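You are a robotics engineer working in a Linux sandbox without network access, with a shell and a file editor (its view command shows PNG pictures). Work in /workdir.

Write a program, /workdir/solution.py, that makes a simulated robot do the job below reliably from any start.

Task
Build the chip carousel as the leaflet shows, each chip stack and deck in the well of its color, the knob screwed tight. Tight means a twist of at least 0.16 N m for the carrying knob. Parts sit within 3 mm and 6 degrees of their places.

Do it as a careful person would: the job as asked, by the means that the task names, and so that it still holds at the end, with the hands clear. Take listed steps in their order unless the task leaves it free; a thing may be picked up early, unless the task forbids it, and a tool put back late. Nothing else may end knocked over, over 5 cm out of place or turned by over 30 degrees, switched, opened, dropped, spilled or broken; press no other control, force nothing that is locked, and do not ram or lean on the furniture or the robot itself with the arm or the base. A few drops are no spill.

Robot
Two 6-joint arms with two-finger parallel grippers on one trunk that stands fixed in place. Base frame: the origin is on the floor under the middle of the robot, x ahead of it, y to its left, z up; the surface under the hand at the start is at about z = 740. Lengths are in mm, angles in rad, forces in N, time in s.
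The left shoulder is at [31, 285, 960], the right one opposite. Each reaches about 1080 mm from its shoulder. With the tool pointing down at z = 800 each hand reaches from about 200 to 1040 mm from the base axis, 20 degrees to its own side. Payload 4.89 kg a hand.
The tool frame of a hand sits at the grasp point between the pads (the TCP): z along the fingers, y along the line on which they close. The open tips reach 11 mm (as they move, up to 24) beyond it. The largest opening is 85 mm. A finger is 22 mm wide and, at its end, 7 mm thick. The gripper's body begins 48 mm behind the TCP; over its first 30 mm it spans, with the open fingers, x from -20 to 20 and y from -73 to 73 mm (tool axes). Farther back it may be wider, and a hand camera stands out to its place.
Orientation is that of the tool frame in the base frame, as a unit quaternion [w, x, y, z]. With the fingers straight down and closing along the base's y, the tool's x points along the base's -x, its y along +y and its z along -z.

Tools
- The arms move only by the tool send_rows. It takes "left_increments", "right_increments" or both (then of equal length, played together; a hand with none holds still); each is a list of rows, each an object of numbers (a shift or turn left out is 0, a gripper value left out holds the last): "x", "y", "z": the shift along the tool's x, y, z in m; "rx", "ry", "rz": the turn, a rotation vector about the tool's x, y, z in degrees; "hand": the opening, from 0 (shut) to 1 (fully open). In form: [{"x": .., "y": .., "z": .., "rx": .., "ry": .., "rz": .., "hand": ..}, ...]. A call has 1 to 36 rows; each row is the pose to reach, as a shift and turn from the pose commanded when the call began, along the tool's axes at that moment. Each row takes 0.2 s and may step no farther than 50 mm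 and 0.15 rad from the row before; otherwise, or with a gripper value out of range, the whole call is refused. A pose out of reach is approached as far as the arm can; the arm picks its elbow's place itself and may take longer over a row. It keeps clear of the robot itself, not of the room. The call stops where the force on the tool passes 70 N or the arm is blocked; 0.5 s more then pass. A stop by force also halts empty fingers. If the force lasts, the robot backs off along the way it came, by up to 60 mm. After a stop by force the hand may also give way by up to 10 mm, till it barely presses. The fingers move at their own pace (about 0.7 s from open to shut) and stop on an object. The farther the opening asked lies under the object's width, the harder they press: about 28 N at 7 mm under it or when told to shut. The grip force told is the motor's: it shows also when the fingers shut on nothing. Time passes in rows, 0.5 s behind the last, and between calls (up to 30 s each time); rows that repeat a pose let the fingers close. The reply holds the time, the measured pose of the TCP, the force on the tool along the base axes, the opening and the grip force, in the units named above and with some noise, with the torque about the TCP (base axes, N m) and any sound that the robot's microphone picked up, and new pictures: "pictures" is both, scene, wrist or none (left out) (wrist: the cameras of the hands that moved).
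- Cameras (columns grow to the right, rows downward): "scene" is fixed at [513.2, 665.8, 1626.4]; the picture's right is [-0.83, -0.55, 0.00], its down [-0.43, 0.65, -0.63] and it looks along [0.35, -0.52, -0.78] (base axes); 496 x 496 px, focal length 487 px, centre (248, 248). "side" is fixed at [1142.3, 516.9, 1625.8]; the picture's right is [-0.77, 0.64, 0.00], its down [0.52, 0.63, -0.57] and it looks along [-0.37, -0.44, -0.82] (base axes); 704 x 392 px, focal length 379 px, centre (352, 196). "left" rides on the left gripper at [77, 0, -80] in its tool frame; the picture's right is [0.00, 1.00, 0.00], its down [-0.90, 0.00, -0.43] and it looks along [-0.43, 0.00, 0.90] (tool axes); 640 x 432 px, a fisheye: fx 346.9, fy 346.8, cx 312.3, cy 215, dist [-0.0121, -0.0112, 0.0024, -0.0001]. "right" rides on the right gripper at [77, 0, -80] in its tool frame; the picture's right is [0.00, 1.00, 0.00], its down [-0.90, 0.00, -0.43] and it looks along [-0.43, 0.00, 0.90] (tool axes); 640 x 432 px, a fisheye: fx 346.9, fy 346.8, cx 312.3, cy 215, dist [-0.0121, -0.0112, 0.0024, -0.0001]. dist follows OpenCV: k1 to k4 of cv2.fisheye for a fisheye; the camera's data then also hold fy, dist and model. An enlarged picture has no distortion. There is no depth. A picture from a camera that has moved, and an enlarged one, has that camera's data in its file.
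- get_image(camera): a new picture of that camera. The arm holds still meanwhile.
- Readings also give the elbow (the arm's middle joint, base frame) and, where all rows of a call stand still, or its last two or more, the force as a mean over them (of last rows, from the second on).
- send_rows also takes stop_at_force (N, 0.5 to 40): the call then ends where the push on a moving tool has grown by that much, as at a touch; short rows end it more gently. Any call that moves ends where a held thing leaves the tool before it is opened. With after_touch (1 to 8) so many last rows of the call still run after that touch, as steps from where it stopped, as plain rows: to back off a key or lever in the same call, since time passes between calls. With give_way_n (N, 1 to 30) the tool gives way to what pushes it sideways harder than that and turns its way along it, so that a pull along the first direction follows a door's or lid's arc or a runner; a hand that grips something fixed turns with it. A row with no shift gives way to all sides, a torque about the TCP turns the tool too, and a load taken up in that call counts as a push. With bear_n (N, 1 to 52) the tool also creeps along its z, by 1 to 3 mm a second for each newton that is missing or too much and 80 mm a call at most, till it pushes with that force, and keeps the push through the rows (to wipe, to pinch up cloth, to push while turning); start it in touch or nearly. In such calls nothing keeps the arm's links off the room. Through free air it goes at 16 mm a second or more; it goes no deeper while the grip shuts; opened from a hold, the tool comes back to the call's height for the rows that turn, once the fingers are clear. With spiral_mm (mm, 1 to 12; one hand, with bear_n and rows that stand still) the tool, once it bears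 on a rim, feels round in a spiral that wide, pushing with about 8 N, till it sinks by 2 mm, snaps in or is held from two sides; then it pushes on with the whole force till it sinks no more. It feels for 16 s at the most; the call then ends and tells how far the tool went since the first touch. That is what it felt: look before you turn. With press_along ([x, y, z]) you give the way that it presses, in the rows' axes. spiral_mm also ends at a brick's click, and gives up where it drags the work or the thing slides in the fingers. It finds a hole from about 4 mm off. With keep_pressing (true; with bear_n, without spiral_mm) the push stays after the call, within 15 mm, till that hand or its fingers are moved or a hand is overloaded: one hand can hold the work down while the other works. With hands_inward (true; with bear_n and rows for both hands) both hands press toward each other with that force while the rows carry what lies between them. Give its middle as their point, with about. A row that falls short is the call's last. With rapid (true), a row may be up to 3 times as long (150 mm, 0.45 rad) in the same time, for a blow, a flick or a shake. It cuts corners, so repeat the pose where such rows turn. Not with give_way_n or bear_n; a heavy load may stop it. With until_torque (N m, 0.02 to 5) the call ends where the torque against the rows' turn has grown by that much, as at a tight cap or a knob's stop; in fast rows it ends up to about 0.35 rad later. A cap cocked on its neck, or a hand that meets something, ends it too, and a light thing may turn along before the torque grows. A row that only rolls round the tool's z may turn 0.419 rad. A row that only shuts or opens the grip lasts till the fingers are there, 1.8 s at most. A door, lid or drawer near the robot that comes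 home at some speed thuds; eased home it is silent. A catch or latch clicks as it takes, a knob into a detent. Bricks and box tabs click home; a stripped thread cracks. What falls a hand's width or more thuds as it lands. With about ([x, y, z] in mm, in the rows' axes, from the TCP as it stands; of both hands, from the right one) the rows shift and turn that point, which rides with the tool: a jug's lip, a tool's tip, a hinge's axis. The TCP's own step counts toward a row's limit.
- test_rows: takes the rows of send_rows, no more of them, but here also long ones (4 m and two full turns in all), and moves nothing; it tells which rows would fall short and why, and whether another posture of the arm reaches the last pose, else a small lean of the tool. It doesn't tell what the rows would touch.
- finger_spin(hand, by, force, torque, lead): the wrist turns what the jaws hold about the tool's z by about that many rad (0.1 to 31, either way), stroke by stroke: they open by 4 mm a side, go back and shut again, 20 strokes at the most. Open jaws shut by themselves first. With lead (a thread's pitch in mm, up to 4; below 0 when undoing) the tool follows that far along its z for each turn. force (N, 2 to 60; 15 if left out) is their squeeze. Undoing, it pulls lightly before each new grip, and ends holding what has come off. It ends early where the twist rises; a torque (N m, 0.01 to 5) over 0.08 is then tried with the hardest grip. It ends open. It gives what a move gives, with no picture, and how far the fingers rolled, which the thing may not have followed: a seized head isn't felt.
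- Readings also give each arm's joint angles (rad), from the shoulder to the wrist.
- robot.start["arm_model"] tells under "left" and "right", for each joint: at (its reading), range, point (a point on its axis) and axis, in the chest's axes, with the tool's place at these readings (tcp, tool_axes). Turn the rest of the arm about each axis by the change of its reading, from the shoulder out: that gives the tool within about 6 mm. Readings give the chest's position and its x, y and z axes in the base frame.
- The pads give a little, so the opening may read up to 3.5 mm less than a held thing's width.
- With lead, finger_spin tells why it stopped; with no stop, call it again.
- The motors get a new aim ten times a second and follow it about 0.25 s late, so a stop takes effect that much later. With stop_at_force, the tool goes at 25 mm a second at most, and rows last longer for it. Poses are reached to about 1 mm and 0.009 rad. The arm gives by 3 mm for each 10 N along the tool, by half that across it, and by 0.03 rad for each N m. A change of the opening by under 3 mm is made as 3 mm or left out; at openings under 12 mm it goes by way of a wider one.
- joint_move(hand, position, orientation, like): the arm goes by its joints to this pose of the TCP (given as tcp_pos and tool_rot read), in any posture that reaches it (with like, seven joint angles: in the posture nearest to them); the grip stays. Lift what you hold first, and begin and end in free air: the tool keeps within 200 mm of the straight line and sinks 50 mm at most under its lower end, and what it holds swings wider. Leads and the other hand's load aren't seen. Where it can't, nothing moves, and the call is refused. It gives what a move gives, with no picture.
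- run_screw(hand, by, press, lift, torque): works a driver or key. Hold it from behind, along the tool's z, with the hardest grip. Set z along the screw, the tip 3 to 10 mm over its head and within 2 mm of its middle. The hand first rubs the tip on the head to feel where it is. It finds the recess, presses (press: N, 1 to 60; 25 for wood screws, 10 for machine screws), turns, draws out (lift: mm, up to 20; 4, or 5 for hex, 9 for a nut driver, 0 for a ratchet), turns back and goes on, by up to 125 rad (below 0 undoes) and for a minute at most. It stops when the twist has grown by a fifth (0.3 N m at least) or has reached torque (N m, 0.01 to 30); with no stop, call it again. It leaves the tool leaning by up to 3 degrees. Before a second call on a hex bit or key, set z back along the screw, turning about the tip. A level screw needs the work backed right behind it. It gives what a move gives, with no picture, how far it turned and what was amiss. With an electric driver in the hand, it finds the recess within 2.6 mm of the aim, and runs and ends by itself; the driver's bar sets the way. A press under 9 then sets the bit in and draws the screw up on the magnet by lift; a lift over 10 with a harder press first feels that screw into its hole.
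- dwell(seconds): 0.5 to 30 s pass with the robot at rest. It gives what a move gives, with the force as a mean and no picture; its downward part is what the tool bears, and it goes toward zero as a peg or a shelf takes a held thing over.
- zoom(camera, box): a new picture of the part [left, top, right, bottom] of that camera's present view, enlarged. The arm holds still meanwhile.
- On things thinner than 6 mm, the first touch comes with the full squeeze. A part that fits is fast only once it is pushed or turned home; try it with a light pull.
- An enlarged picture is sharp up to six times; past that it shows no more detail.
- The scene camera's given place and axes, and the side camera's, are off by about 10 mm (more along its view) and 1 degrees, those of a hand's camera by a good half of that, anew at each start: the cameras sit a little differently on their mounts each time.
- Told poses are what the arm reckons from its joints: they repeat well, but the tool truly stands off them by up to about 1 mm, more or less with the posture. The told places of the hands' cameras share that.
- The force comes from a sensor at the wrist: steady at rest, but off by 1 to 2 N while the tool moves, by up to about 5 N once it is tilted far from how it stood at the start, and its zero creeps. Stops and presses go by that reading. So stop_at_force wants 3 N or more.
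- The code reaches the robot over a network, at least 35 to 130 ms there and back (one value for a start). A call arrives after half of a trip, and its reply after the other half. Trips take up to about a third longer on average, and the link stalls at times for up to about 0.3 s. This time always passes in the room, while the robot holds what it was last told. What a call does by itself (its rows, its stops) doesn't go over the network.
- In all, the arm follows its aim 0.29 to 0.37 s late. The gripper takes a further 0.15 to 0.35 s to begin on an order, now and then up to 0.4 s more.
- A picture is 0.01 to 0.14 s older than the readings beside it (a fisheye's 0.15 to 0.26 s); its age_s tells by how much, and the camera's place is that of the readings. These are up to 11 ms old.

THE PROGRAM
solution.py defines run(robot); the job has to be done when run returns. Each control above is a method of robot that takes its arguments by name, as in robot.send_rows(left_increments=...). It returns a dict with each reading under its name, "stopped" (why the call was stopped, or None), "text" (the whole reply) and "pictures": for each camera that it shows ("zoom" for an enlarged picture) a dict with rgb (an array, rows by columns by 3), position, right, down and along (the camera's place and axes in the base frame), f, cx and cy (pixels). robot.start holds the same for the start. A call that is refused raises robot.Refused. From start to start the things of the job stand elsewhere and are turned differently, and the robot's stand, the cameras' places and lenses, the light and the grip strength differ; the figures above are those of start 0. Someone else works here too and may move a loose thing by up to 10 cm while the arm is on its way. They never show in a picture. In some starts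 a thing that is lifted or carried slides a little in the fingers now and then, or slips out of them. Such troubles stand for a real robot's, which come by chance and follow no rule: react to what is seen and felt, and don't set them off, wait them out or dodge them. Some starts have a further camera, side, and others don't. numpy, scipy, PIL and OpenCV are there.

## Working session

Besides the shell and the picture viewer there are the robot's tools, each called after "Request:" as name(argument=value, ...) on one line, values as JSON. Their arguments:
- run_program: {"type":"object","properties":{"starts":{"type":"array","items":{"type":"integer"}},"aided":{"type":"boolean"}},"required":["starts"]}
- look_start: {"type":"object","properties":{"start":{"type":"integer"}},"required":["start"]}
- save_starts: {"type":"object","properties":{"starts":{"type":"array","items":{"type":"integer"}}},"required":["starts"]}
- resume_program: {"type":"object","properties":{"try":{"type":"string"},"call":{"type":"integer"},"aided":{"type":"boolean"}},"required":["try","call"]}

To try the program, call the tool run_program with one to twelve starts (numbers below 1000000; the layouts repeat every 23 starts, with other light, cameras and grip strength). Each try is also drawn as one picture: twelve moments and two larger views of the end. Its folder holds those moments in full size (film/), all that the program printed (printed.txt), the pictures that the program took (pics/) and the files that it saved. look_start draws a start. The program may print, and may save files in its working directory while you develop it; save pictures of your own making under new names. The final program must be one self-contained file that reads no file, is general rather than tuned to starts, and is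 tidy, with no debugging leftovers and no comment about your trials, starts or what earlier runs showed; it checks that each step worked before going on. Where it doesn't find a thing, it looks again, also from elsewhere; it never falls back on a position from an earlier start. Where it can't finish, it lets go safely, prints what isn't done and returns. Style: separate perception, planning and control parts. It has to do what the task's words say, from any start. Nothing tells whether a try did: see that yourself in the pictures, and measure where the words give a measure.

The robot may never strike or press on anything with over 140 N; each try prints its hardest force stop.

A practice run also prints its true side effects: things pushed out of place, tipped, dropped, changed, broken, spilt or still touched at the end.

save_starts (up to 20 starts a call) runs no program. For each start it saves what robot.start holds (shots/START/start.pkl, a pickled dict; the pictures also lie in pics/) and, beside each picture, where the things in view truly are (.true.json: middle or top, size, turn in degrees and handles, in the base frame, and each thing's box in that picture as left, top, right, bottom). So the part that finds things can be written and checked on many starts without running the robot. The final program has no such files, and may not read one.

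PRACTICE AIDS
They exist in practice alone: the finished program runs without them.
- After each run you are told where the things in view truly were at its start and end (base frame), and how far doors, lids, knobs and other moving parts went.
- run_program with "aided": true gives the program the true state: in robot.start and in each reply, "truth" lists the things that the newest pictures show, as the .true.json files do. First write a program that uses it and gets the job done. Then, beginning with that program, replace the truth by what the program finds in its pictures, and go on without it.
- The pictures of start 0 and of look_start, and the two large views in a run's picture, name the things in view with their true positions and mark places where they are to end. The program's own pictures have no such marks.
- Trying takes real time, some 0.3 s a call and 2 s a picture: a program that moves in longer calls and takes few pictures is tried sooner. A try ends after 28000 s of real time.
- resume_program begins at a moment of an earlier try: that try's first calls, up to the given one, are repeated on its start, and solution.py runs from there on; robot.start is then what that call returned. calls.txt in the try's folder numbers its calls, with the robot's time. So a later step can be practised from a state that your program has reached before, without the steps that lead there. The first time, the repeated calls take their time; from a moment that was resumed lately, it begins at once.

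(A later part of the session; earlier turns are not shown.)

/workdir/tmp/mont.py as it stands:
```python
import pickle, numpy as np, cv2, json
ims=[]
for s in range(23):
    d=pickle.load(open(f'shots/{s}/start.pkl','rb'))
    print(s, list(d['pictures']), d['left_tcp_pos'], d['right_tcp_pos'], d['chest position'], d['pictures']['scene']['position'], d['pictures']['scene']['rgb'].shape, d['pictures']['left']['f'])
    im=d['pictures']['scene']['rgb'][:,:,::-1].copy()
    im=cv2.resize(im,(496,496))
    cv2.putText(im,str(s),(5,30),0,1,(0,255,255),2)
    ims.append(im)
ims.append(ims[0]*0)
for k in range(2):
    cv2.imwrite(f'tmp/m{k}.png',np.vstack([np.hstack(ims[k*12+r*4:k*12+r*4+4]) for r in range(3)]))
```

```bash
cd /workdir; cat src/c1_fit.py src/c2_find.py
```

```text
# ======================================================================================================
# Perception
# ======================================================================================================

class Mount:
    """Where a hand's camera truly sits in the tool frame."""

    def __init__(self):
        self.frame = CAMERA_MOUNT


class View:
    """A hand camera's picture together with the tool's pose and the fingers' opening at that time."""

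    def __init__(self, picture, tcp, opening, mount):
        axes = np.array([picture["right"], picture["down"], picture["along"]]).T
        self.tool = pose(Rotation.from_matrix(axes @ CAMERA_MOUNT[:3, :3].T).as_matrix(), tcp)
        self.mount, self.opening, self.rgb = mount, opening, picture["rgb"]
        self.focus = np.array([picture["f"], picture.get("fy", picture["f"])])
        self.centre = np.array([picture["cx"], picture["cy"]]) - 0.5
        self.bend = picture["dist"] if picture.get("model") == "fisheye" else None
        self.size = np.array(self.rgb.shape[1::-1])
        self.tone = cv2.GaussianBlur(np.sqrt(self.rgb.astype(np.float32)), (0, 0), 0.9)
        self.fingers = [solid.moved(self.tool) for solid in finger_solids(opening)]

    @property
    def camera(self):
        return self.tool @ self.mount.frame

    @property
    def eye(self):
        return self.camera[:3, 3]

    def pixels_of(self, local):
        """Pixels of points given in the camera's frame."""
        if self.bend is None:
            scale = 1 / np.maximum(local[..., 2], 1e-3)
        else:
            off = np.hypot(local[..., 0], local[..., 1]) + 1e-9
            angle = np.arctan2(off, local[..., 2])
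            scale = angle * np.polyval([*self.bend[::-1], 1.0], angle ** 2) / off
        return self.centre + self.focus * local[..., :2] * scale[..., None]

    def project(self, points):
        camera = self.camera
        return self.pixels_of((points - camera[:3, 3]) @ camera[:3, :3])

    def shows(self, points, blockers=(), border=3.0):
        """Whether the points lie in the picture with neither the fingers nor the blockers in the way."""
        pixels, eye = self.project(points), self.eye
        seen = ((pixels > border) & (pixels < self.size - 1 - border)).all(axis=-1)
        near = points + 2.0 * unit(eye - points)
        for solid in [*self.fingers, *blockers]:
            seen &= ~solid.hides(eye, near, 0.7)
        return seen


def sample(image, pixels):
    """The image's values at the pixels, interpolated."""
    flat = pixels.reshape(-1, 2).astype(np.float32)
    padded = np.resize(flat, (len(flat) // 512 + 1, 512, 2))
    values = cv2.remap(image, padded, None, cv2.INTER_LINEAR, borderMode=cv2.BORDER_REPLICATE)
    return values.reshape(-1, *image.shape[2:])[:len(flat)].reshape(pixels.shape[:-1] + image.shape[2:])


def nudge(change):
    """The pose change of a shift and a rotation vector (or of many)."""
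    return pose(turn(change[..., 3:]), change[..., :3])


class EdgeScan:
    """Brightness and colour steps in one view, along short lines across the edges of a posed shape."""

    STEP = 0.5

    def __init__(self, view, shape, frame, reach, blockers=(), past_fingers=False):
        table = shape.edges_seen_from(carry(inverse(frame), [view.eye])[0])
        if not past_fingers:
            table = table[view.shows(carry(frame, table[:, 0]), blockers)]
        self.view, self.points = view, table[:, 0]
        world = carry(frame, self.points)
        self.pixels = view.project(world)
        along, across = (view.project(world + 0.3 * unit(table[:, i]) @ frame[:3, :3].T) - self.pixels for i in (1, 2))
        along = unit(along)
        self.normal = along[:, ::-1] * [-1, 1]
        self.normal *= np.where(dot(self.normal, across) < 0, -1, 1)[:, None]
        self.mm = np.linalg.norm(world - view.eye, axis=1) / view.focus[0]
        if not len(table):
            self.offsets, self.strength, self.peaks = np.zeros(3), np.zeros((0, 3)), np.zeros((0, 3))
            return
        count = int((reach / np.median(self.mm) + 2) / self.STEP)
        offsets = np.arange(-count - 1, count + 2) * self.STEP
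        lines = self.pixels[:, None] + offsets[:, None] * self.normal[:, None]
        tone = sum(sample(view.tone, lines + k * along[:, None]) for k in (-2.4, -0.8, 0.8, 2.4)) / 4
        steps, contrast = tone[:, :-2] - tone[:, 2:], table[:, 3]
        self.strength = np.where(contrast.any(axis=1)[:, None], np.maximum(dot(steps, contrast[:, None]), 0),
                                 np.linalg.norm(steps, axis=-1)).astype(np.float32)
        self.offsets = offsets[1:-1]
        is_peak = self.strength >= cv2.dilate(self.strength, np.ones((1, 5), np.uint8))
        is_peak[:, [0, -1]] = False
        self.peaks = is_peak * self.strength ** 2 / (self.strength ** 2 + 0.25 ** 2)

    def motion(self, frames, mount=None):
        """How far the edges move across themselves, in pixels, if the shape has other poses."""
        camera = self.view.camera if mount is None else self.view.tool @ mount
        return dot(self.view.pixels_of(carry(inverse(camera) @ frames, self.points)) - self.pixels, self.normal)

    def votes(self, motions, blur):
        """For each row of motions, the sum of edge evidence within about blur (mm) of the moved edges."""
        if not len(self.points):
            return np.zeros(len(motions))
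        width = blur / np.median(self.mm) / self.STEP + 1
        near = np.zeros_like(self.peaks)
        for k in range(-int(2 * width), int(2 * width) + 1):
            near = np.maximum(near, np.roll(self.peaks, k, axis=1) * math.exp(-0.5 * (k / width) ** 2))
        near -= near.mean(axis=1, keepdims=True)
        index = np.clip(np.rint((motions - self.offsets[0]) / self.STEP), 0, len(self.offsets) - 1).astype(int)
        return near[np.arange(len(near)), index].sum(axis=-1)

    def match(self, window):
        """Take for each line the clearest step near the expected place: its offset (pixels) and its weight."""
        rows = np.arange(len(self.points))
        nearness = np.exp(-0.5 * (self.offsets * self.mm[:, None] / (window + 0.7 * self.mm[:, None])) ** 2)
        best = np.clip((self.peaks * self.strength ** 0.25 * nearness).argmax(axis=1), 1, len(self.offsets) - 2)
        before, at, after = (self.strength[rows, best + k] for k in (-1, 0, 1))
        self.found = self.offsets[best] + self.STEP * np.clip(0.5 * (before - after) / (before - 2 * at + after - 1e-9), -1, 1)
        self.weight = self.peaks[rows, best]
        return self


class Freedom:
    """How a pose is expected to differ from a guess: spreads of the shift and the turn about given axes."""

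    def __init__(self, guess, axes, spread):
        self.guess, self.axes, self.spread = guess, axes, np.asarray(spread, float)

    def frames(self, amounts):
        """The poses that lie so many spreads from the guess."""
        return self.axes @ nudge(amounts * self.spread) @ inverse(self.axes) @ self.guess


def on_table(shape, guess, shift, twist=0.08, height=0.4):
    """The freedom of a part that rests on a level surface."""
    upright = shape.is_round and abs(guess[2, 2]) > 0.9
    guess = shifted(guess, (TABLE_Z - shape.bottom(guess)) * UP)
    return Freedom(guess, pose(place=carry(guess, [shape.middle])[0]), [shift, shift, height, 0, 0, 0 if upright else twist])


def in_hand(tool, guess, shift):
    """The freedom of a part between the pads: it may have slid along them and swung about the closing axis."""
    return Freedom(guess, tool, [shift, 0.7, shift, 0.003 * shift, 0.02 * shift, 0.008 * shift])


def adjust(scans, freedom, amounts, tolerance, mount=None):
    """Robust least squares of matched edges over a part's pose and, if a freedom is given, a camera's mount."""
    def errors(x):
        mounts = None if mount is None else mount.frames(x[..., 6:])
        return np.concatenate([(s.motion(freedom.frames(x[..., :6]), mounts) - s.found) * s.mm for s in scans], axis=-1)

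    trust = np.concatenate([s.weight / (0.1 + 0.3 * s.mm) ** 2 * min(1.0, 40 / max(len(s.mm), 1)) for s in scans])
    probes = np.vstack([np.zeros(len(amounts)), 0.01 * np.eye(len(amounts))])
    for _ in range(4):
        values = errors(amounts + probes)
        slopes = (values[1:] - values[0]) / 0.01
        weighted = slopes * trust / (1 + (values[0] / tolerance) ** 2) ** 2
        amounts = amounts - np.linalg.solve(weighted @ slopes.T + np.eye(len(amounts)), weighted @ values[0] + amounts)
    return amounts


def fit_pose(views, shape, freedom, blockers=(), past_fingers=False):
    """The pose that lays the shape's edges on those in the views, the share of its edges that is borne out,
    and the number of edge points in sight."""
    amounts, draws = np.zeros(6), np.random.default_rng(0).normal(size=(2500, 6))
    draws[0] = 0
    extent = np.linalg.norm(freedom.spread * [1, 1, 1, shape.radius, shape.radius, shape.radius]) / 1.5

    def scan(reach):
        return [EdgeScan(v, shape, freedom.frames(amounts), reach, blockers, past_fingers) for v in views]

    for scale in [s for s in (1.0, 0.3, 0.1) if s * extent > 0.6]:
        scans, votes = scan(2.5 * scale * extent + 1), 0
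        for s in scans:
            slopes = s.motion(freedom.frames(amounts + 0.01 * np.eye(6))) / 0.01
            votes = votes + s.votes(scale * draws @ slopes, 0.15 * scale * extent + 0.1)
        amounts = amounts + scale * draws[np.argmax(votes)]
    for window in (1.2, 0.7, 0.4):
        scans = [s.match(window) for s in scan(2.5 * window)]
        amounts = adjust(scans, freedom, amounts, window)
    frame = freedom.frames(amounts)
    close = np.concatenate([s.weight * (np.abs(s.motion(frame) - s.found) < 0.7 + 0.35 / s.mm) for s in scans])
    return frame, close.sum() / max(len(close), 1), len(close)


def fit_mount(views, shape, guess, blockers=()):
    """Set the mount of the views' camera from pictures of one part taken from all round; returns the part's pose."""
    mount = views[0].mount
    scans = [EdgeScan(v, shape, fit_pose([v], shape, on_table(shape, guess, 6, height=4), blockers)[0], 2, blockers)
             .match(0.6) for v in views]
    seat = Freedom(CAMERA_MOUNT, CAMERA_MOUNT, [6, 6, 6, 0.012, 0.012, 0.012])
    freedom, amounts = on_table(shape, guess, 10, height=1.0), np.zeros(12)
    for window in (30, 3, 1.0, 0.6, 0.4):
        amounts = adjust(scans, freedom, amounts, window, seat)
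        mount.frame = seat.frames(amounts[6:])
        if window < 3:
            scans = [EdgeScan(v, shape, freedom.frames(amounts[:6]), 2, blockers).match(window) for v in views]
    return freedom.frames(amounts[:6])


# A tone is a range of brightness, redness and blueness, each as a log ratio to the table round about.
TONES = {
    "red": ((-0.8, 0.14, -0.08), (1.0, 2.0, 0.4)),
    "blue": ((-0.7, -0.6, 0.19), (1.0, -0.05, 1.0)),
    "green": ((-0.9, -1.0, -0.35), (0.5, -0.09, 0.08)),
    "yellow": ((-0.5, -0.06, -1.5), (1.0, 0.12, -0.12)),
    "white": ((-0.3, -0.1, 0.07), (1.0, 0.04, 0.22)),
    "black": ((-3.0, -0.08, -0.05), (-0.28, 0.08, 0.2)),
    "gold": ((-0.7, 0.09, -1.5), (0.6, 0.35, -0.3)),
    "brown": ((-3.0, 0.12, -0.5), (-0.35, 0.7, 0.05)),
    "light": ((0.12, -0.06, -0.03), (1.0, 0.04, 0.1)),
    "paper": ((0.0, -0.06, -0.06), (1.0, 0.06, 0.08)),
    "plain": ((-0.3, -0.05, -0.05), (0.15, 0.05, 0.05)),
    "dark": ((-3.0, -2.0, -2.0), (-0.4, 2.0, 2.0)),
}
# The way in which each well's colour differs from the drum's wood, in redness and blueness.
WELL_HUES = {"white": (-0.4, 0.3), "red": (1.0, 0.1), "blue": (-0.4, 1.0), "green": (-1.0, -0.2),
             "yellow": (0.0, -1.0), "black": (0.0, 0.0)}
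WORK_AREA = np.array([[330.0, -600.0], [1200.0, 780.0]])


def tints(view):
    """Brightness, redness and blueness of each pixel, against the bare table near it."""
    def split(log):
        return np.stack([log.max(axis=-1), log[..., 0] - log[..., 1], log[..., 2] - log[..., 1]], axis=-1)

    rgb = cv2.GaussianBlur(view.rgb.astype(np.float32), (0, 0), 0.8)
    spots = grid(np.arange(450, 1000, 12.0), np.arange(-450, 650, 12.0), [TABLE_Z])
    spots = spots[view.shows(spots)]
    shown = sample(rgb, view.project(spots)) if len(spots) > 50 else rgb[::8, ::8].reshape(-1, 3)
    log = np.log(rgb / np.percentile(shown, 60, axis=0).astype(np.float32) + 0.08) - math.log(1.08)
    log = np.where(rgb > 247, log.max(axis=-1, keepdims=True), log)  # a clipped channel is brighter than it reads
    small, table = cv2.resize(log, None, fx=0.125, fy=0.125, interpolation=cv2.INTER_AREA), 0.0
    for limit, width in ((0.45, 8), (0.2, 5), (0.12, 4)):
        bare = (np.abs(split(small - table)) < [limit, 0.05, 0.06]).all(axis=-1).astype(np.float32)
        table = (cv2.GaussianBlur(small * bare[..., None], (0, 0), width)
                 / (cv2.GaussianBlur(bare, (0, 0), width)[..., None] + 1e-3))
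    return split(log - cv2.resize(np.maximum(table, -0.25), tuple(view.size)))


class ToneMap:
    """Where a view shows each tone, and which of its pixels count: not the fingers', nor those of masked solids."""

    def __init__(self, view, masked=()):
        self.view, values = view, tints(view)
        self.shows = {name: cv2.GaussianBlur(cv2.inRange(values, *span).astype(np.float32) / 255, (0, 0), 1.3)
                      for name, span in TONES.items()}
        self.shows.update(redness=values[..., 1], blueness=values[..., 2])
        self.counts = np.pad(np.ones(view.size[::-1] - 4, np.uint8), 2)
        self.mask([*view.fingers, *masked])

    def mask(self, solids):
        for solid in solids:
            local = carry(inverse(self.view.camera), solid.skin(max(solid.half) / 3))
            if (local[:, 2] > 5).any():
                outline = cv2.convexHull(np.rint(self.view.pixels_of(local[local[:, 2] > 5])).astype(np.int32))
                cv2.fillConvexPoly(self.counts, outline, 0)

    def lookup(self, points):
        """The points' pixels as flat indices, and how much each counts."""
        u, v = np.moveaxis(np.clip(self.view.project(points) + 0.5, 0, self.view.size - 1).astype(np.int32), -1, 0)
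        way = (self.view.eye - points).astype(np.float32)
        return v * int(self.view.size[0]) + u, self.counts[v, u] * np.minimum(350.0 ** 2 / dot(way, way), 1.5)


def tone_share(maps, tone, points):
    """How much the views, taken together, show a tone at each point."""
    seen = [(m.shows[tone], *m.lookup(points)) for m in maps]
    return sum(image.take(at) * weight for image, at, weight in seen) / (sum(s[2] for s in seen) + 0.1)


class Overhead:
    """The views' tones laid onto level planes, so that a part can be tried at all spots of an area at once."""

    def __init__(self, maps, part, area):
        self.maps, self.part, self.cell = maps, part, float(np.clip(part.shape.radius / 8, 4, 8))
        self.margin = int(max(np.linalg.norm(p.points, axis=1).max() for p in part.shape.patches) / self.cell) + 2
        self.counts = ((area[1] - area[0]) / self.cell).astype(int) + 1
        axes = [low + self.cell * np.arange(-self.margin, n + self.margin) for low, n in zip(area[0], self.counts)]
        self.plane = grid(*axes, [TABLE_Z]).reshape(len(axes[0]), -1, 3)
        self.spots = self.window(self.plane, 0, 0).reshape(-1, 3)
        self.ways = [unit(m.view.eye - self.plane - 30 * UP).astype(np.float32) for m in maps]
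        self.levels, self.layers = {}, {}

    def window(self, layer, x, y):
        return layer[self.margin + x:, self.margin + y:][:self.counts[0], :self.counts[1]]

    def layer(self, tone, z, normal):
        """Weighted hits of a tone, and the weights, for a surface with that normal all over a level plane."""
        if z not in self.levels:
            self.levels[z] = [m.lookup(self.plane + z * self.cell * UP) for m in self.maps]
        if (tone, z, normal) not in self.layers:
            hits = weights = 0
            for tones, way, (at, weight) in zip(self.maps, self.ways, self.levels[z]):
                if any(normal):
                    weight = weight * np.clip(way @ (3 * unit(np.float32(normal))) - 0.5, 0, 1)
                hits, weights = hits + weight * tones.shows[tone].take(at), weights + weight
            self.layers[tone, z, normal] = np.stack([hits, weights], axis=-1)
        return self.layers[tone, z, normal]

    def likeness(self, attitude):
        """From 0 to 1 at each spot: how well the views agree with the part's patches, the part so posed there."""
        logs = []
        for patch in self.part.shape.patches:
            cells = np.rint(carry(attitude, patch.points) / self.cell).astype(int)
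            normals = np.rint(1.2 * patch.normals @ attitude[:3, :3].T).astype(int)
            sums = sum(self.window(self.layer(self.part.tone_of(patch), z, tuple(normal)), x, y)
                       for (x, y, z), normal in zip(cells, normals) if normal[2] >= 0) / len(cells)
            hits = sums[..., 0] if patch.wanted else sums[..., 1] - sums[..., 0]
            logs.append(np.log(np.maximum(hits, 0) / (sums[..., 1] + 0.03) + 0.01))
        return np.exp(np.mean(logs, axis=0)).ravel()


def turned_rests(shape, rests):
    """The resting attitudes, each turned to all the headings that look different."""
    step = math.radians(np.clip(900 / shape.radius, 5, 15))
    return [pose(yawed(yaw)) @ rest for rest in rests for yaw in
            ([0.0] if shape.is_round and abs(rest[2, 2]) > 0.99 else np.arange(0, shape.period, step))]


def search(maps, part, attitudes, solids, area=WORK_AREA):
    """The likeliest poses of a part in an area, best first, each with its likeness; none lies in the solids."""
    overhead, shape, found = Overhead(maps, part, area), part.shape, []
    core = np.vstack([shape.middle, (shape.middle + 3 * shape.skin[::len(shape.skin) // 12]) / 4])
    scores = np.array([overhead.likeness(attitude) for attitude in attitudes])
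    axes = np.array(attitudes)[:, :3, 2]
    for _ in range(150):
        attitude, spot = np.unravel_index(scores.argmax(), scores.shape)
        frame, score = shifted(attitudes[attitude], overhead.spots[spot]), scores[attitude, spot]
        if len(found) == 4 or score < 0.3:
            break
        is_free = all(solid.distance(carry(frame, core)).min() > -2 for solid in solids)
        found += [(frame, score)] * is_free
        near = np.linalg.norm(overhead.spots - overhead.spots[spot], axis=1) < (25 if is_free else 10)
        scores[np.ix_(axes @ axes[attitude] > 0.8, near)] = 0
    return found


def turned_by_colour(maps, frame):
    """The drum's pose, turned so that its wells' colours lie where the views show them."""
    frames = frame @ pose(yawed(np.radians(np.arange(0, 360, 3))))
    scores = 0
    for colour, at in WELLS.items():
        points = carry(frames, np.vstack([ring(8) * r + [*at, z] for r, z in ((6, 20), (14, 30))]))
        hues = [tone_share(maps, hue, points).mean(axis=1) for hue in ("redness", "blueness")]
        scores += np.dot(WELL_HUES[colour], hues)
    return frames[scores.argmax()]


def label_lead(view, frame):
    """Above 0 where a stack's label reads upright in its frame: of the two lines, the upper is the longer."""
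    eye = carry(inverse(frame), [view.eye])[0]
    around = ring(240, math.atan2(eye[1], eye[0]) - np.pi / 3)[:80] * 19.6
    points = carry(frame, np.vstack([around + z * UP for z in (2, 3, 4, 5, 6, -2, -3, -4, -5, -6, 11, -11)]))
    if not view.shows(points).all():
        return 0.0
    tone = sample(view.tone, view.project(points)).sum(axis=-1).reshape(12, 80)
    ink = np.maximum(0.97 - tone[:10] / tone[10:].min(axis=0), 0).reshape(2, 5, 80).mean(axis=1)
    upper, lower = sum(np.roll(ink, k, axis=1) for k in range(22)).min(axis=1) / (22 * ink.mean() + 1e-6)
    return upper - lower


def identify(maps, part, solids, area=WORK_AREA, attitudes=None):
    """The part's pose in an area where both its tones and its edges bear it out, or None."""
    shape, best, best_merit = part.shape, None, 0.0
    found = search(maps, part, turned_rests(shape, shape.rests) if attitudes is None else attitudes, solids, area)
    for frame, score in [f for f in found if f[1] > max(0.55, 0.8 * found[0][1])]:
        for seat in [at for member, at in getattr(shape, "members", [(shape, pose())]) if member is DRUM]:
            frame = turned_by_colour(maps, frame @ seat) @ inverse(seat)
        points = carry(frame, shape.skin[::len(shape.skin) // 20])
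        views = sorted((m.view for m in maps),
                       key=lambda v: -v.shows(points, solids).mean() / np.linalg.norm(v.eye - points[0]))[:2]
        frame, support, count = fit_pose(views, shape, on_table(shape, frame, 4, min(0.12, 8 / shape.radius)), solids)
        merit = score * support * (1.15 if frame[2, 2] > 0.9 and shape is KNOB else 1.0)
        if support > 0.25 and count > 20 and merit > best_merit:
            best, best_merit = frame, merit
    return best


def identify_all(maps, scene, parts):
    """Set the poses of those of the parts that the views show; the plainest come first and explain the rest."""
    order = [DRUM, scene.carousel.shape, LEAFLET, COVER, DECK, STACK, RACE, KNOB]
    for tones in maps:
        tones.mask(scene.leaflet.solids)
    for part in sorted(parts, key=lambda part: order.index(part.shape)):
        part.frame = identify(maps, part, scene.solids(part))
        for tones in maps if part is scene.leaflet else ():
            tones.mask(part.solids)


def best_fit(fits, first):
    """Of fits in the order of their likelihood, the first, unless a later one is clearly better borne out."""
    best = first
    for fit in fits:
        if best[1] > 0.72:
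            break
        if fit[2] > 0.6 * first[2] and fit[1] > best[1] + 0.08:
            best = fit
    return best


def fit_resting(view, shape, guess, shift, blockers, any_attitude=False):
    """Fit a part on the table to a close-up: near the guess, else farther off, else lying another way."""
    def fit(frame, shift):
        return fit_pose([view], shape, on_table(shape, frame, shift, min(0.025, 1.5 / shape.radius) * shift), blockers)

    middle = carry(guess, [shape.middle])[0]
    rests = turned_rests(shape, shape.rests)[::2] if any_attitude and len(shape.rests) > 1 else []
    others = [guess] + [shifted(rest, middle - carry(rest, [shape.middle])[0]) for rest in rests]
    return best_fit((fit(fit(frame, 9.0)[0], 1.5) for frame in others), fit(guess, shift))


def fit_held(view, shape, hold):
    """Fit a part between the fingers to a close-up: as it was held, else after a slide."""
    def fit(frame, shift):
        return fit_pose([view], shape, in_hand(view.tool, frame, shift))

    return best_fit((fit(fit(view.tool @ hold, shift)[0], 1.0) for shift in (5.0, 12.0)), fit(view.tool @ hold, 1.5))


def fit_seated(view, shape, frame, blockers):
    """Fit a part that should sit at a place on the carousel."""
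    middle = pose(place=carry(frame, [shape.middle])[0])
    return fit_pose([view], shape, Freedom(frame, middle, [1.5, 1.5, 1.0, 0.02, 0.02, 0.02]), blockers)


def is_gone(view, part, blockers):
    """Whether a picture shows well the place of a part, but not the part."""
    if np.linalg.norm(part.middle - view.eye) > 450 or view.shows(part.outline, blockers).mean() < 0.8:
        return False
    return fit_pose([view], part.shape, on_table(part.shape, part.frame, 3.0), blockers)[1] < 0.2
```

```bash
cd /workdir; cat src/d1_kinematics.py dev/trace.py dev/replay.py dev/summ.py dev/mont.py; ls runs
```

```text
# ======================================================================================================
# Planning
# ======================================================================================================

class Arm:
    """One arm's kinematics in its elbow-up posture; the link lengths come from the robot's own model."""

    JOINTS = [0, 1, 3, 4, 5, 6]
    LEAST_BEND = 0.16

    def __init__(self, side, start):
        model = start["arm_model"][side]
        point, axis = np.array(model["point"]), np.array(model["axis"])
        self.side, self.sign = side, -np.sign(axis[0][2])
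        self.base = point[0] + start["chest position"]
        across = axis[1]

        def length(a, b):
            return np.linalg.norm((a - b) - across * np.dot(a - b, across))

        self.upper, self.fore = length(point[3], point[1]), length(point[4], point[3])
        self.wrist = abs(np.dot(point[6] - point[5], axis[5]))
        self.offset = abs(np.dot(point[5] - point[0], across))
        self.hand = np.dot(model["tcp"] - point[5], model["tool_axes"][2])
        self.low, self.high = np.array(model["range"])[self.JOINTS].T + [[0.04], [-0.04]]
        self.low[2], self.low[4] = self.LEAST_BEND, 0.35
        self.high[4] = np.pi - 0.35

    def solve(self, tools):
        """Joint angles for tool poses, and whether each pose is within reach and range."""
        x, z = tools[..., :3, 0], tools[..., :3, 2]
        centre = tools[..., :3, 3] - self.hand * z - self.base
        flat = np.maximum(np.hypot(centre[..., 0], centre[..., 1]), self.offset)
        heading = np.arctan2(centre[..., 1], centre[..., 0]) + self.sign * np.arcsin(self.offset / flat)
        ahead = np.stack([np.cos(heading), np.sin(heading), 0 * heading], axis=-1)
        across = np.cross(UP, ahead)
        link = unit(np.cross(z, across))
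        out, up = dot(centre - self.wrist * link, ahead), (centre - self.wrist * link)[..., 2]
        cosine = (out ** 2 + up ** 2 - self.upper ** 2 - self.fore ** 2) / (2 * self.upper * self.fore)
        elbow = np.arccos(np.clip(cosine, -1, 1))
        shoulder = np.arctan2(out, up) - np.arctan2(self.fore * np.sin(elbow), self.upper + self.fore * np.cos(elbow))
        pitch = np.arctan2(-link[..., 2], dot(link, ahead))
        joints = np.stack([-self.sign * heading, shoulder, elbow, shoulder + elbow - pitch,
                           np.pi / 2 + self.sign * np.arcsin(np.clip(dot(z, across), -1, 1)),
                           self.sign * np.arctan2(dot(x, np.cross(z, link)), -dot(x, link))], axis=-1)
        return joints, ((joints >= self.low) & (joints <= self.high)).all(axis=-1)

    def forward(self, joints):
        """Tool poses for joint angles, and points along the arm from the elbow to the wrist's centre."""
        q = [joints[..., i, None] for i in range(6)]
        ahead = np.concatenate([np.cos(q[0]), -self.sign * np.sin(q[0]), 0 * q[0]], axis=-1)
        across = np.cross(UP, ahead)
        elbow = self.base + self.upper * (np.sin(q[1]) * ahead + np.cos(q[1]) * UP)
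        wrist = elbow + self.fore * (np.sin(q[1] + q[2]) * ahead + np.cos(q[1] + q[2]) * UP)
        link = np.cos(q[1] + q[2] - q[3]) * ahead - np.sin(q[1] + q[2] - q[3]) * UP
        knee = wrist - self.sign * self.offset * across
        centre = knee + self.wrist * link
        z = np.sin(q[4]) * np.cross(across, link) - self.sign * np.cos(q[4]) * across
        x = self.sign * np.sin(q[5]) * np.cross(z, link) - np.cos(q[5]) * link
        tools = pose(np.stack([x, np.cross(z, x), z], axis=-1), centre + self.hand * z)
        points = [elbow + (wrist - elbow) * t for t in (0, 0.25, 0.5, 0.75, 1)]
        return tools, np.stack(points + [(wrist + knee) / 2, knee, (knee + centre) / 2, centre], axis=-2)


# ---- dev trace (not part of the final program)
import time as _time, pickle as _pickle, sys as _sys, traceback as _tb
np.set_printoptions(precision=1, suppress=True, linewidth=200)
_log = open('trace.txt', 'w'); _S = dict(n=0, pic=0, truth=[], job=None)
def _p(*a): print(*a, file=_log, flush=True)
_NAMES = {id(v): k for k, v in dict(FOOT=FOOT, RACE=RACE, DRUM=DRUM, DECK=DECK, STACK=STACK, COVER=COVER, KNOB=KNOB, LEAF=LEAFLET).items()}
_call = Hand.call
def _traced_call(self, name, **k):
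    try: r = _call(self, name, **k)
    except Exception as e:
        _p('REFUSED', name, e); raise
    _S['n'] += 1
    if 'truth' in r and r.get('pictures'): _S['truth'] = r['truth']
    if name not in ('zoom', 'get_image'):
        rows = k.get(self.side + '_increments', [])
        o = {a: b for a, b in k.items() if 'increments' not in a}
        _p(f"  {_S['n']} t{r.get('time')} {self.side[0]} {name[:6]} n{len(rows)} {o or ''} at{self.tool[:3,3]} w{self.opening:.1f} F{self.reading('wrist_force')} T{self.reading('wrist_torque')*100}", (r['stopped'] or '').replace('the force on the tool changed by as much as was asked', 'TOUCH').split('; the commanded')[0])
        if name != 'send_rows' or 'spiral_mm' in k or 'until_torque' in k or 'sound' in r['text'] or 'heard' in r['text']:
            _p('    TEXT', ' | '.join(l for l in r['text'].split('\n') if not l.startswith(('left_', 'right_', 'chest', 'time'))))
    return r
Hand.call = _traced_call
_TN = dict(FOOT='carousel foot', RACE='ball race', DRUM='chip drum', DECK='card deck', STACK='chip stack', COVER='deck cover', KNOB='carrying knob')
def _logged(fn, who):
    def w(view, shape, guess, *a):
        t0 = _time.process_time(); f, s, c = fn(view, shape, guess, *a)
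        _note(who + ':' + _sys._getframe(1).f_code.co_name, [view], shape, view.tool @ guess if who == 'held' else guess, next((x for x in a if isinstance(x, list)), []), f, s, c)
        return f, s, c
    return w
fit_resting, fit_held, fit_seated = _logged(fit_resting, 'rest'), _logged(fit_held, 'held'), _logged(fit_seated, 'seat')
_gone = is_gone
def is_gone(view, part, blockers):
    if np.linalg.norm(part.middle - view.eye) > 450 or view.shows(part.outline, blockers).mean() < 0.8: return False
    fake = shifted(part.frame, [30, 40, 0])
    f, s, c = fit_pose([view], part.shape, on_table(part.shape, part.frame, 3.0), blockers)
    _p(f'  GLANCE {part.name.replace(" ", "_")} {s:.2f} {c} {np.linalg.norm(part.middle - view.eye):.0f} fake {fit_pose([view], part.shape, on_table(part.shape, fake, 3.0), blockers)[1]:.2f}')
    r = _gone(view, part, blockers)
    if r: _note('gone', [view], part.shape, part.frame, blockers, f, s, c)
    return r
_identify = identify
def identify(maps, part, solids, *a):
    f = _identify(maps, part, solids, *a)
    if _sys._getframe(1).f_code.co_name == 'find':
        _p('  IDENTIFY', part.name, len(maps), None if f is None else (f[:3, 3], f[:3, 2]))
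        _note('find', [maps[-1].view], part.shape, pose() if f is None else f, solids, pose() if f is None else f, 0, 0)
    return f
def _note(who, views, shape, guess, blockers, f, s, c, past_fingers=False):
    v = views[0]; name = _NAMES.get(id(shape), 'ASM'); _S['pic'] += 1
    mid = carry(f, [shape.middle])[0]; d = mid - carry(guess, [shape.middle])[0]
    tr = ''
    cand = [t for t in _S['truth'] or [] if t['name'] == _TN.get(name, 'carousel foot')]
    if cand:
        t = min(cand, key=lambda t: np.linalg.norm(t['centre'] - mid)); tr = f"ERR{mid - t['centre']} tilt{t.get('tilt')}/{np.degrees(np.arccos(np.clip(f[2,2],-1,1))):.1f}"
    _p(f"  FIT#{_S['pic']} {who} {name} s{s:.2f} c{c} at{mid} d{d} r{np.degrees(turn_vector(f[:3,:3] @ guess[:3,:3].T))} {tr}")
    im = np.ascontiguousarray((255 * (v.rgb[:, :, ::-1] / 255.) ** .7).astype(np.uint8))
    sc = EdgeScan(v, shape, f, 1.5, blockers, past_fingers)
    if len(sc.points):
        sc.match(.4); ok = (np.abs(sc.found) < .7 + .35 / sc.mm) & (sc.weight > .3)
        for u, o in zip(sc.pixels, ok):
            if np.abs(u).max() < 5000: cv2.circle(im, (int(round(u[0] * 16)), int(round(u[1] * 16))), 22, (0, 255, 0) if o else (0, 0, 255), -1, cv2.LINE_AA, 4)
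    cv2.putText(im, f"#{_S['pic']} {name} {s:.2f}", (5, 25), 0, .8, (0, 255, 255), 2)
    cv2.imwrite(f"fit{_S['pic']:03d}.jpg", im)
    _S.setdefault('fits', []).append(dict(n=_S['pic'], who=who, name=name, jpg=cv2.imencode('.jpg', v.rgb, [1, 96])[1], tool=v.tool, mount=v.mount.frame, opening=v.opening, focus=v.focus, centre=v.centre, bend=v.bend,
        guess=guess, frame=f, support=s, members=[(_NAMES[id(m)], at) for m, at in getattr(shape, 'members', [])], blockers=[(b.frame, b.half, b.is_round) for b in blockers], truth=_S['truth']))
def _wrap(cls, name, show=None):
    fn = getattr(cls, name)
    def w(self, *a, **k):
        t0 = _time.process_time()
        quiet = name == 'next_transfer' and _sys._getframe(1).f_code.co_name == 'next_transfer'
        if not quiet: _p(name.upper(), *[getattr(x, 'name', getattr(x, 'side', '')) for x in a])
        try: r = fn(self, *a, **k)
        except Trouble as e:
            _p('!!', name, e); raise
        if show and not quiet: _p('   ->', show(self, r), f'{_time.process_time() - t0:.1f}s')
        return r
    setattr(cls, name, w)
for _n in ('pick', 'set_down', 'set_in', 'install', 'inspect', 'find', 'back_off', 'screw'): _wrap(Job, _n)
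_wrap(Job, 'calibrate', lambda j, r: (r, [np.r_[(inverse(CAMERA_MOUNT) @ h.mount.frame)[:3, 3], 1000 * turn_vector((inverse(CAMERA_MOUNT) @ h.mount.frame)[:3, :3])] for h in j.hands.values()]))
_wrap(Job, 'take_stock', lambda j, r: ' '.join(f'{p.name}{p.middle}{p.frame[2,2]:.0f}' for p in j.scene.parts if p.frame is not None))
_wrap(Planner, 'next_transfer', lambda j, t: t and f'{t.side} final={t.is_final} cost{t.cost:.1f} w{t.grip.width} g{t.grip.point} tilt{np.degrees(tilt_of(t.pick)):.0f}/{np.degrees(tilt_of(t.end @ inverse(t.start) @ t.pick)):.0f} to{t.end[:3,3]}')
_run = run
def run(robot):
    try: _run(robot)
    except Exception:
        print(_tb.format_exc()[-900:])
    _pickle.dump(_S.get('fits', []), open('fits.pkl', 'wb'))
    print('calls', _S['n'], 'cpu', round(_time.process_time()))
exec(open('/workdir/dev/data.py').read())
NS=dict(FOOT=FOOT,RACE=RACE,DRUM=DRUM,DECK=DECK,STACK=STACK,COVER=COVER,KNOB=KNOB,LEAF=LEAFLET)
TN=dict(FOOT='carousel foot',ASM='carousel foot',RACE='ball race',DRUM='chip drum',DECK='card deck',STACK='chip stack',COVER='deck cover',KNOB='carrying knob')
def fits(run):
    out=[]
    for d in pickle.load(open(f'/workdir/runs/{run}/fits.pkl','rb')):
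        def mk(d=d):
            m=Mount(); m.frame=d['mount']; A=d['tool'][:3,:3]@CAMERA_MOUNT[:3,:3]
            pic=dict(right=A[:,0],down=A[:,1],along=A[:,2],rgb=cv2.imdecode(d['jpg'],1),f=d['focus'][0],fy=d['focus'][1],cx=d['centre'][0]+.5,cy=d['centre'][1]+.5,dist=d['bend'],model='fisheye' if d['bend'] is not None else None)
            return View(pic,d['tool'][:3,3],d['opening'],m)
        d['view']=mk; d['shape']=lambda d=d: Assembly([(NS[n],a) for n,a in d['members']]) if d['name']=='ASM' else NS[d['name']]
        d['bl']=[Solid(*b) for b in d['blockers']]; d['free']=Freedom(d['guess'],d['axes'],d['spread']); out.append(d)
    return {d['n']:d for d in out}
def terr(d,f,sh):
    mid=carry(f,[sh.middle])[0]; c=[np.array(t['centre']) for t in d['truth'] if t['name']==TN[d['name']]]
    return min((mid-x for x in c),key=np.linalg.norm) if c else np.full(3,np.nan)
def refit(d,free=None,show=False):
    v=d['view'](); sh=d['shape'](); f,s,c=fit_pose([v],sh,free or d['free'],d['bl'])
    print(f"#{d['n']} {d['who']} {d['name']} s{d['support']:.2f}->{s:.2f} c{c} err{terr(d,d['frame'],sh)}->{terr(d,f,sh)} tilt{np.degrees(np.arccos(np.clip(f[2,2],-1,1))):.1f}")
    return draw(v,[(sh,f)],bl=d['bl']) if show else f
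if __name__=='__main__' and len(sys.argv)>1:
    ims=[]
    for a in sys.argv[1:]:
        run,ns=a.split(':'); F=fits(run)
        for n in (F if ns=='all' else map(int,ns.split(','))): ims.append(refit(F[n],show=True))
    mont(ims[:12],min(len(ims),3 if len(ims)<7 else 4),h=560 if len(ims)<7 else 420)
import sys,re,glob,numpy as np,collections
run=sys.argv[1]; D=collections.defaultdict(list); G=collections.defaultdict(list)
for f in sorted(glob.glob(f'/workdir/runs/{run}_start*/trace.txt')):
    for l in open(f):
        m=re.search(r'FIT#(\d+) ([\w:]+) (\w+) s([\d.]+) c(\d+)(?:.*ERR\[(.*?)\])?',l)
        if m: D[m[2],m[3]].append([float(m[4]),float(m[5]),*(map(float,m[6].split()) if m[6] else [0,0,0]),int(re.search(r'start(\d+)',f)[1]),int(m[1])])
        m=re.search(r'GLANCE (\w+) ([\d.]+) (\d+) (\d+) fake ([\d.]+)',l)
        if m: G[m[1]].append([float(m[2]),float(m[5])])
for k,v in sorted(D.items()):
    v=np.array(v); v=v[v[:,1]>0]
    if not len(v): continue
    e=np.hypot(v[:,2],v[:,3]); w=v[np.argsort(v[:,0])[:3]]
    print(*k,len(v),'sup',np.percentile(v[:,0],[10,50]).round(2),'worst',' '.join(f'{x[0]:.2f}@{x[5]:.0f}#{x[6]:.0f}' for x in w),'cnt',v[:,1].min(),*(('exy',np.percentile(e,[50,90,100]).round(1),'ez',np.percentile(v[:,4],[0,50,100]).round(1)) if e.any() else ()))
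if len(sys.argv)>2:
  for k,v in sorted(G.items()):
    v=np.array(v); print('glance',k,len(v),np.percentile(v[:,0],[0,2,10,50]).round(2),'fake',np.percentile(v[:,1],[50,90,98,100]).round(2))
import sys,cv2,numpy as np
def mont(files,cols,out='/workdir/tmp/a.png',h=None,gamma=1):
    ims=[cv2.imread(f) if isinstance(f,str) else f for f in files]
    if h: ims=[cv2.resize(i,(round(i.shape[1]*h/i.shape[0]),h),interpolation=cv2.INTER_AREA) for i in ims]
    H=max(i.shape[0] for i in ims); W=max(i.shape[1] for i in ims)
    rows=-(-len(ims)//cols); M=np.zeros((rows*H,cols*W,3),np.uint8)
    for k,i in enumerate(ims): M[k//cols*H:k//cols*H+i.shape[0],k%cols*W:k%cols*W+i.shape[1]]=i
    if gamma!=1: M=(255*(M/255.)**gamma).astype(np.uint8)
    cv2.imwrite(out,M)
if __name__=='__main__':
    mont(sys.argv[4:],int(sys.argv[1]),h=int(sys.argv[2]) or None,gamma=float(sys.argv[3]))
003_start0
004_start0
005_start0
006_start23
007_start24
007_start25
007_start26
007_start27
007_start28
007_start29
007_start30
007_start31
007_start32
007_start38
007_start40
007_start41
008_start0
008_start24
009_start0
009_start24
010_start0
010_start24
011_start0
011_start25
011_start26
011_start30
```

```bash
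cd /workdir; cat dev/data.py; for s in 0 25 26 30; do echo == $s; grep -n -E '^!!|INSTALL|FIND|INSPECT|seat:' runs/011_start$s/trace.txt | head -40 | cut -c1-190; done
```

```text
import pickle,glob,sys,os,time
sys.path.insert(0,'/workdir/dev')
from mont import mont
for f in sorted(glob.glob('/workdir/src/[a-d]*.py')): exec(compile(open(f).read(),f,'exec'))
np.set_printoptions(precision=2,suppress=True,linewidth=200)
SH={'carousel foot':FOOT,'ball race':RACE,'chip drum':DRUM,'card deck':DECK,'chip stack':STACK,'deck cover':COVER,'carrying knob':KNOB}
def tframe(t):
    c=np.array(t['centre']); a=math.radians(t['yaw'])
    if t['name']=='chip stack':
        if t['tilt']<45: return pose(yawed(a),c)
        return pose(yawed(a)@turn([np.pi/2,0,0]),[*c[:2],759.4]) if 0 else pose(yawed(a+STACKYAW)@turn([0,np.pi/2,0]),[*c[:2],759.4])
    if t['name']=='card deck': return pose(yawed(a),[*c[:2],785.5])
    return pose(yawed(a),[*c[:2],740])
STACKYAW=np.pi/2
def load(run):
    d=pickle.load(open(run+'/log.pkl','rb')); M={'left':Mount(),'right':Mount()}; V={}
    for l in d['log']:
        if l[1]=='scene': continue
        v=View(l[2],l[3][:3,3],l[4] if l[0].startswith('fing') else 85,M[l[1]]); v.hand=l[1]; v.t=l[4] if len(l)>4 else None; V[l[0]]=v
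    return V,M,d['truth']
def blockers(truth,t): return [s.moved(tframe(o)) for o in truth if o['name'] in SH and o['centre']!=t['centre'] for s in SH[o['name']].solids]
def draw(v,items,scale=1,gamma=.7,bl=(),past=False):
    im=cv2.resize((255*(v.rgb[:,:,::-1]/255.)**gamma).astype(np.uint8),None,fx=scale,fy=scale,interpolation=cv2.INTER_CUBIC)
    for sh,fr in items:
        s=EdgeScan(v,sh,fr,1.5,bl,past).match(.4)
        ok=(np.abs(s.found)<.7+.35/s.mm)&(s.weight>.3)
        for u,o in zip((s.pixels+.5)*scale-.5,ok):
            cv2.circle(im,(int(round(u[0]*16)),int(round(u[1]*16))),14,(0,255,0) if o else (0,0,255),-1,cv2.LINE_AA,4)
    return im
def mdelta(m):
    D=inverse(CAMERA_MOUNT)@m.frame; return np.r_[D[:3,3],turn_vector(D[:3,:3])*1000]
RUNS=sorted(glob.glob('/workdir/runs/007_*'))
def loadcal(run):
    V,M,truth=load(run); mounts=pickle.load(open('/workdir/tmp/mounts.pkl','rb'))
    for h in M: M[h].frame=mounts[run,h]
    return V,M,truth

def allparts():
    return [Part('drum',DRUM),Part('foot',FOOT),Part('leaflet',LEAFLET),Part('cover',COVER)]+[Part(c+' deck',DECK,c) for c in SLOTS]+[Part(c+' stack',STACK,c) for c in('red','blue','green','yellow','black','white')]+[Part('race',RACE),Part('knob',KNOB)]
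def leafframe(t): return pose(yawed(math.radians(t['yaw'])),[*t['centre'][:2],740])@pose(place=[0,-96.5,0])
def err(p,f,truth):
    c=[(np.linalg.norm(((leafframe(t) if p.shape is LEAFLET else tframe(t))[:3,3]-f[:3,3])),i) for i,t in enumerate(truth) if SH.get(t['name'],LEAFLET if t['name']=='leaflet' else None) is p.shape]
    return min(c) if c else (-1,-1)
== 0
29:INSTALL ball race
30:INSPECT ball race
66:  FIT#9 seat:is_seated RACE s0.99 c32 at[805.8 100.5 763.1] d[0.4 0.1 0.5] r[0.3 0.2 0. ] ERR[-0.2  0.5  0.1] tilt0/0.3
67:INSTALL drum
68:INSPECT drum
104:  FIT#19 seat:is_seated DRUM s0.85 c902 at[803.8  99.9 817.8] d[ 0.9  0.7 -0.5] r[-0.1  0.1  0.2] ERR[-0.2 -0.1 -0.2] tilt0/0.1
105:INSTALL blue deck
106:INSPECT blue deck
137:  FIT#27 seat:is_seated DECK s0.96 c151 at[780.5  84.4 819.5] d[-0.   0.1  0.9] r[ 0.3 -0.2  0.1] ERR[ 0.5 -0.6  0.5] tilt0/0.3
138:INSTALL red deck
139:INSPECT red deck
193:  FIT#38 seat:is_seated DECK s0.95 c151 at[828.8 114.1 820.9] d[-0.1 -0.6  1.5] r[-0.   0.  -0.2] ERR[-1.2 -0.9  1.9] tilt0/0.0
194:INSTALL white stack
195:INSPECT white stack
247:  FIT#49 seat:is_seated STACK s0.76 c184 at[767.6 164.6 819.1] d[0.2 0.5 3.8] r[-0.  -1.1  0. ] ERR[-1.4  1.6  4.1] tilt0/1.1
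248:INSTALL red stack
249:INSPECT red stack
305:  FIT#61 seat:is_seated STACK s0.92 c182 at[729.4 100.8 819.3] d[-1.2  0.8  4.2] r[-0.1 -0.9  0. ] ERR[-1.6  0.8  4.3] tilt1/0.9
306:!! set_in it doesn't sit in its place
309:FIND red stack
331:!! find the right arm has no clear way
334:FIND red stack
361:!! find the right arm has no clear way
364:FIND red stack
391:!! find the right arm has no clear way
394:FIND red stack
421:!! find the right arm has no clear way
424:FIND red stack
451:!! find the right arm has no clear way
454:FIND red stack
481:!! find the right arm has no clear way
484:FIND red stack
511:!! find the right arm has no clear way
514:FIND red stack
541:!! find the right arm has no clear way
542:INSTALL blue stack
543:INSPECT blue stack
546:FIND red stack
573:!! find the right arm has no clear way
576:FIND red stack
== 25
29:INSTALL ball race
30:INSPECT ball race
61:  FIT#8 seat:is_seated RACE s0.95 c41 at[504.4 -47.1 763.4] d[-1.1  1.   0.6] r[-0.8 -2.1 -0. ] ERR[-1.6 -0.1  0.4] tilt0/2.2
62:INSTALL drum
63:INSPECT drum
66:FIND drum
70:INSPECT drum
112:  FIT#21 seat:is_seated DRUM s0.89 c902 at[505.3 -48.1 817.9] d[ 0.4 -1.7 -0.3] r[ 0.1 -0.1 -0. ] ERR[ 0.3 -0.1 -0.1] tilt0/0.2
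113:INSTALL blue deck
114:INSPECT blue deck
147:  FIT#29 seat:is_seated DECK s0.97 c151 at[534.3 -41.2 818.6] d[ 0.8 -0.4  0.9] r[-0.1 -0.2  0.1] ERR[ 0.3 -0.2 -0.4] tilt0/0.2
148:INSTALL red deck
149:INSPECT red deck
181:  FIT#37 seat:is_seated DECK s0.97 c151 at[477.5 -55.1 820.2] d[-0.2  0.7  1.1] r[ 0.1  0.  -0.2] ERR[-0.5 -0.1  1.2] tilt0/0.1
182:INSTALL white stack
183:INSPECT white stack
242:  FIT#48 seat:is_seated STACK s0.74 c164 at[ 524.2 -119.5  818.4] d[-0.3  0.3  3.2] r[-0.5  0.2 -0. ] ERR[-0.8  0.5  3.4] tilt0/0.5
243:INSTALL red stack
244:INSPECT red stack
298:  FIT#59 seat:is_seated STACK s0.91 c163 at[579.  -67.  817.9] d[1.6 0.2 2.8] r[ 0.1 -2.6 -0. ] ERR[1.  0.  2.9] tilt0/2.6
299:INSTALL blue stack
300:INSPECT blue stack
356:  FIT#70 seat:is_seated STACK s0.89 c178 at[558.3   3.9 818.7] d[ 0.  -0.1  3.4] r[0.1 0.  0. ] ERR[-0.7 -1.1  3.7] tilt0/0.1
357:INSTALL green stack
358:INSPECT green stack
415:  FIT#82 seat:is_seated STACK s0.94 c185 at[489.9  25.2 819.3] d[2.6 1.4 4.2] r[-0.1 -0.2  0. ] ERR[-0.1  1.2  4.3] tilt0/0.2
416:!! set_in it doesn't sit in its place
419:FIND green stack
441:!! find the right arm has no clear way
444:FIND green stack
471:!! find the right arm has no clear way
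474:FIND green stack
501:!! find the right arm has no clear way
504:FIND green stack
531:!! find the right arm has no clear way
534:FIND green stack
561:!! find the right arm has no clear way
564:FIND green stack
591:!! find the right arm has no clear way
594:FIND green stack
== 26
29:INSTALL ball race
30:INSPECT ball race
63:  FIT#8 seat:is_seated RACE s0.92 c60 at[737.1 206.1 762.8] d[-0.6 -0.3  0.2] r[ 0.3 -2.3 -0. ] ERR[-0.9  0.1 -0.2] tilt0/2.3
64:INSTALL drum
65:INSPECT drum
98:  FIT#17 seat:is_seated DRUM s0.83 c906 at[737.2 206.4 818.1] d[-0.9  0.2  0.3] r[-0.  -0.  -0.3] ERR[0.2 0.4 0.1] tilt0/0.0
99:INSTALL blue deck
100:INSPECT blue deck
130:  FIT#25 seat:is_seated DECK s0.94 c151 at[762.5 192.6 821. ] d[0.5 0.5 1.5] r[-0.1 -0.1 -0.4] ERR[-0.5  0.6  2. ] tilt0/0.1
131:INSTALL red deck
132:INSPECT red deck
150:!! pick it slipped out of the fingers
153:FIND red deck
157:INSPECT red deck
190:  FIT#37 seat:is_seated DECK s0.95 c151 at[713.1 220.8 820.9] d[ 0.  -0.3  1.4] r[-0.1 -0.  -0.3] ERR[-0.9  0.8  1.9] tilt0/0.1
191:INSTALL white stack
192:INSPECT white stack
244:  FIT#48 seat:is_seated STACK s0.71 c185 at[699.4 141.9 820.1] d[-0.6 -0.3  4.7] r[ 0.4 -0.7  0. ] ERR[-1.6 -1.1  5.1] tilt0/0.8
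245:!! set_in it doesn't sit in its place
248:FIND white stack
270:!! find the right arm has no clear way
273:FIND white stack
300:!! find the right arm has no clear way
303:FIND white stack
330:!! find the right arm has no clear way
333:FIND white stack
360:!! find the right arm has no clear way
363:FIND white stack
390:!! find the right arm has no clear way
393:FIND white stack
420:!! find the right arm has no clear way
423:FIND white stack
450:!! find the right arm has no clear way
453:FIND white stack
480:!! find the right arm has no clear way
481:INSTALL red stack
482:INSPECT red stack
485:FIND white stack
512:!! find the right arm has no clear way
515:FIND white stack
== 30
29:INSTALL ball race
30:INSPECT ball race
62:  FIT#8 seat:is_seated RACE s1.00 c30 at[806.5  51.3 763.4] d[-0.4  0.4  0.4] r[ 0.2  0.2 -0. ] ERR[1.5 1.3 0.4] tilt0/0.3
63:INSTALL drum
64:INSPECT drum
101:  FIT#18 seat:is_seated DRUM s0.30 c901 at[806.2  51.4 818.1] d[1.9 0.3 0.1] r[ 0.  -0.  -2.4] ERR[0.2 1.4 0.1] tilt0/0.0
102:!! set_in it doesn't sit in its place
105:FIND drum
126:INSPECT drum
130:!! find the right arm has no clear way
133:FIND drum
137:INSPECT drum
157:INSPECT drum
166:!! find the right arm has no clear way
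169:FIND drum
173:INSPECT drum
179:INSPECT drum
185:INSPECT drum
199:INSPECT drum
208:!! find the right arm has no clear way
211:FIND drum
215:INSPECT drum
224:INSPECT drum
238:INSPECT drum
247:!! find the right arm has no clear way
250:FIND drum
254:INSPECT drum
263:INSPECT drum
277:INSPECT drum
286:!! find the right arm has no clear way
289:FIND drum
293:INSPECT drum
313:INSPECT drum
322:!! find the right arm has no clear way
325:FIND drum
329:INSPECT drum
335:INSPECT drum
341:INSPECT drum
355:INSPECT drum
364:!! find the right arm has no clear way
```

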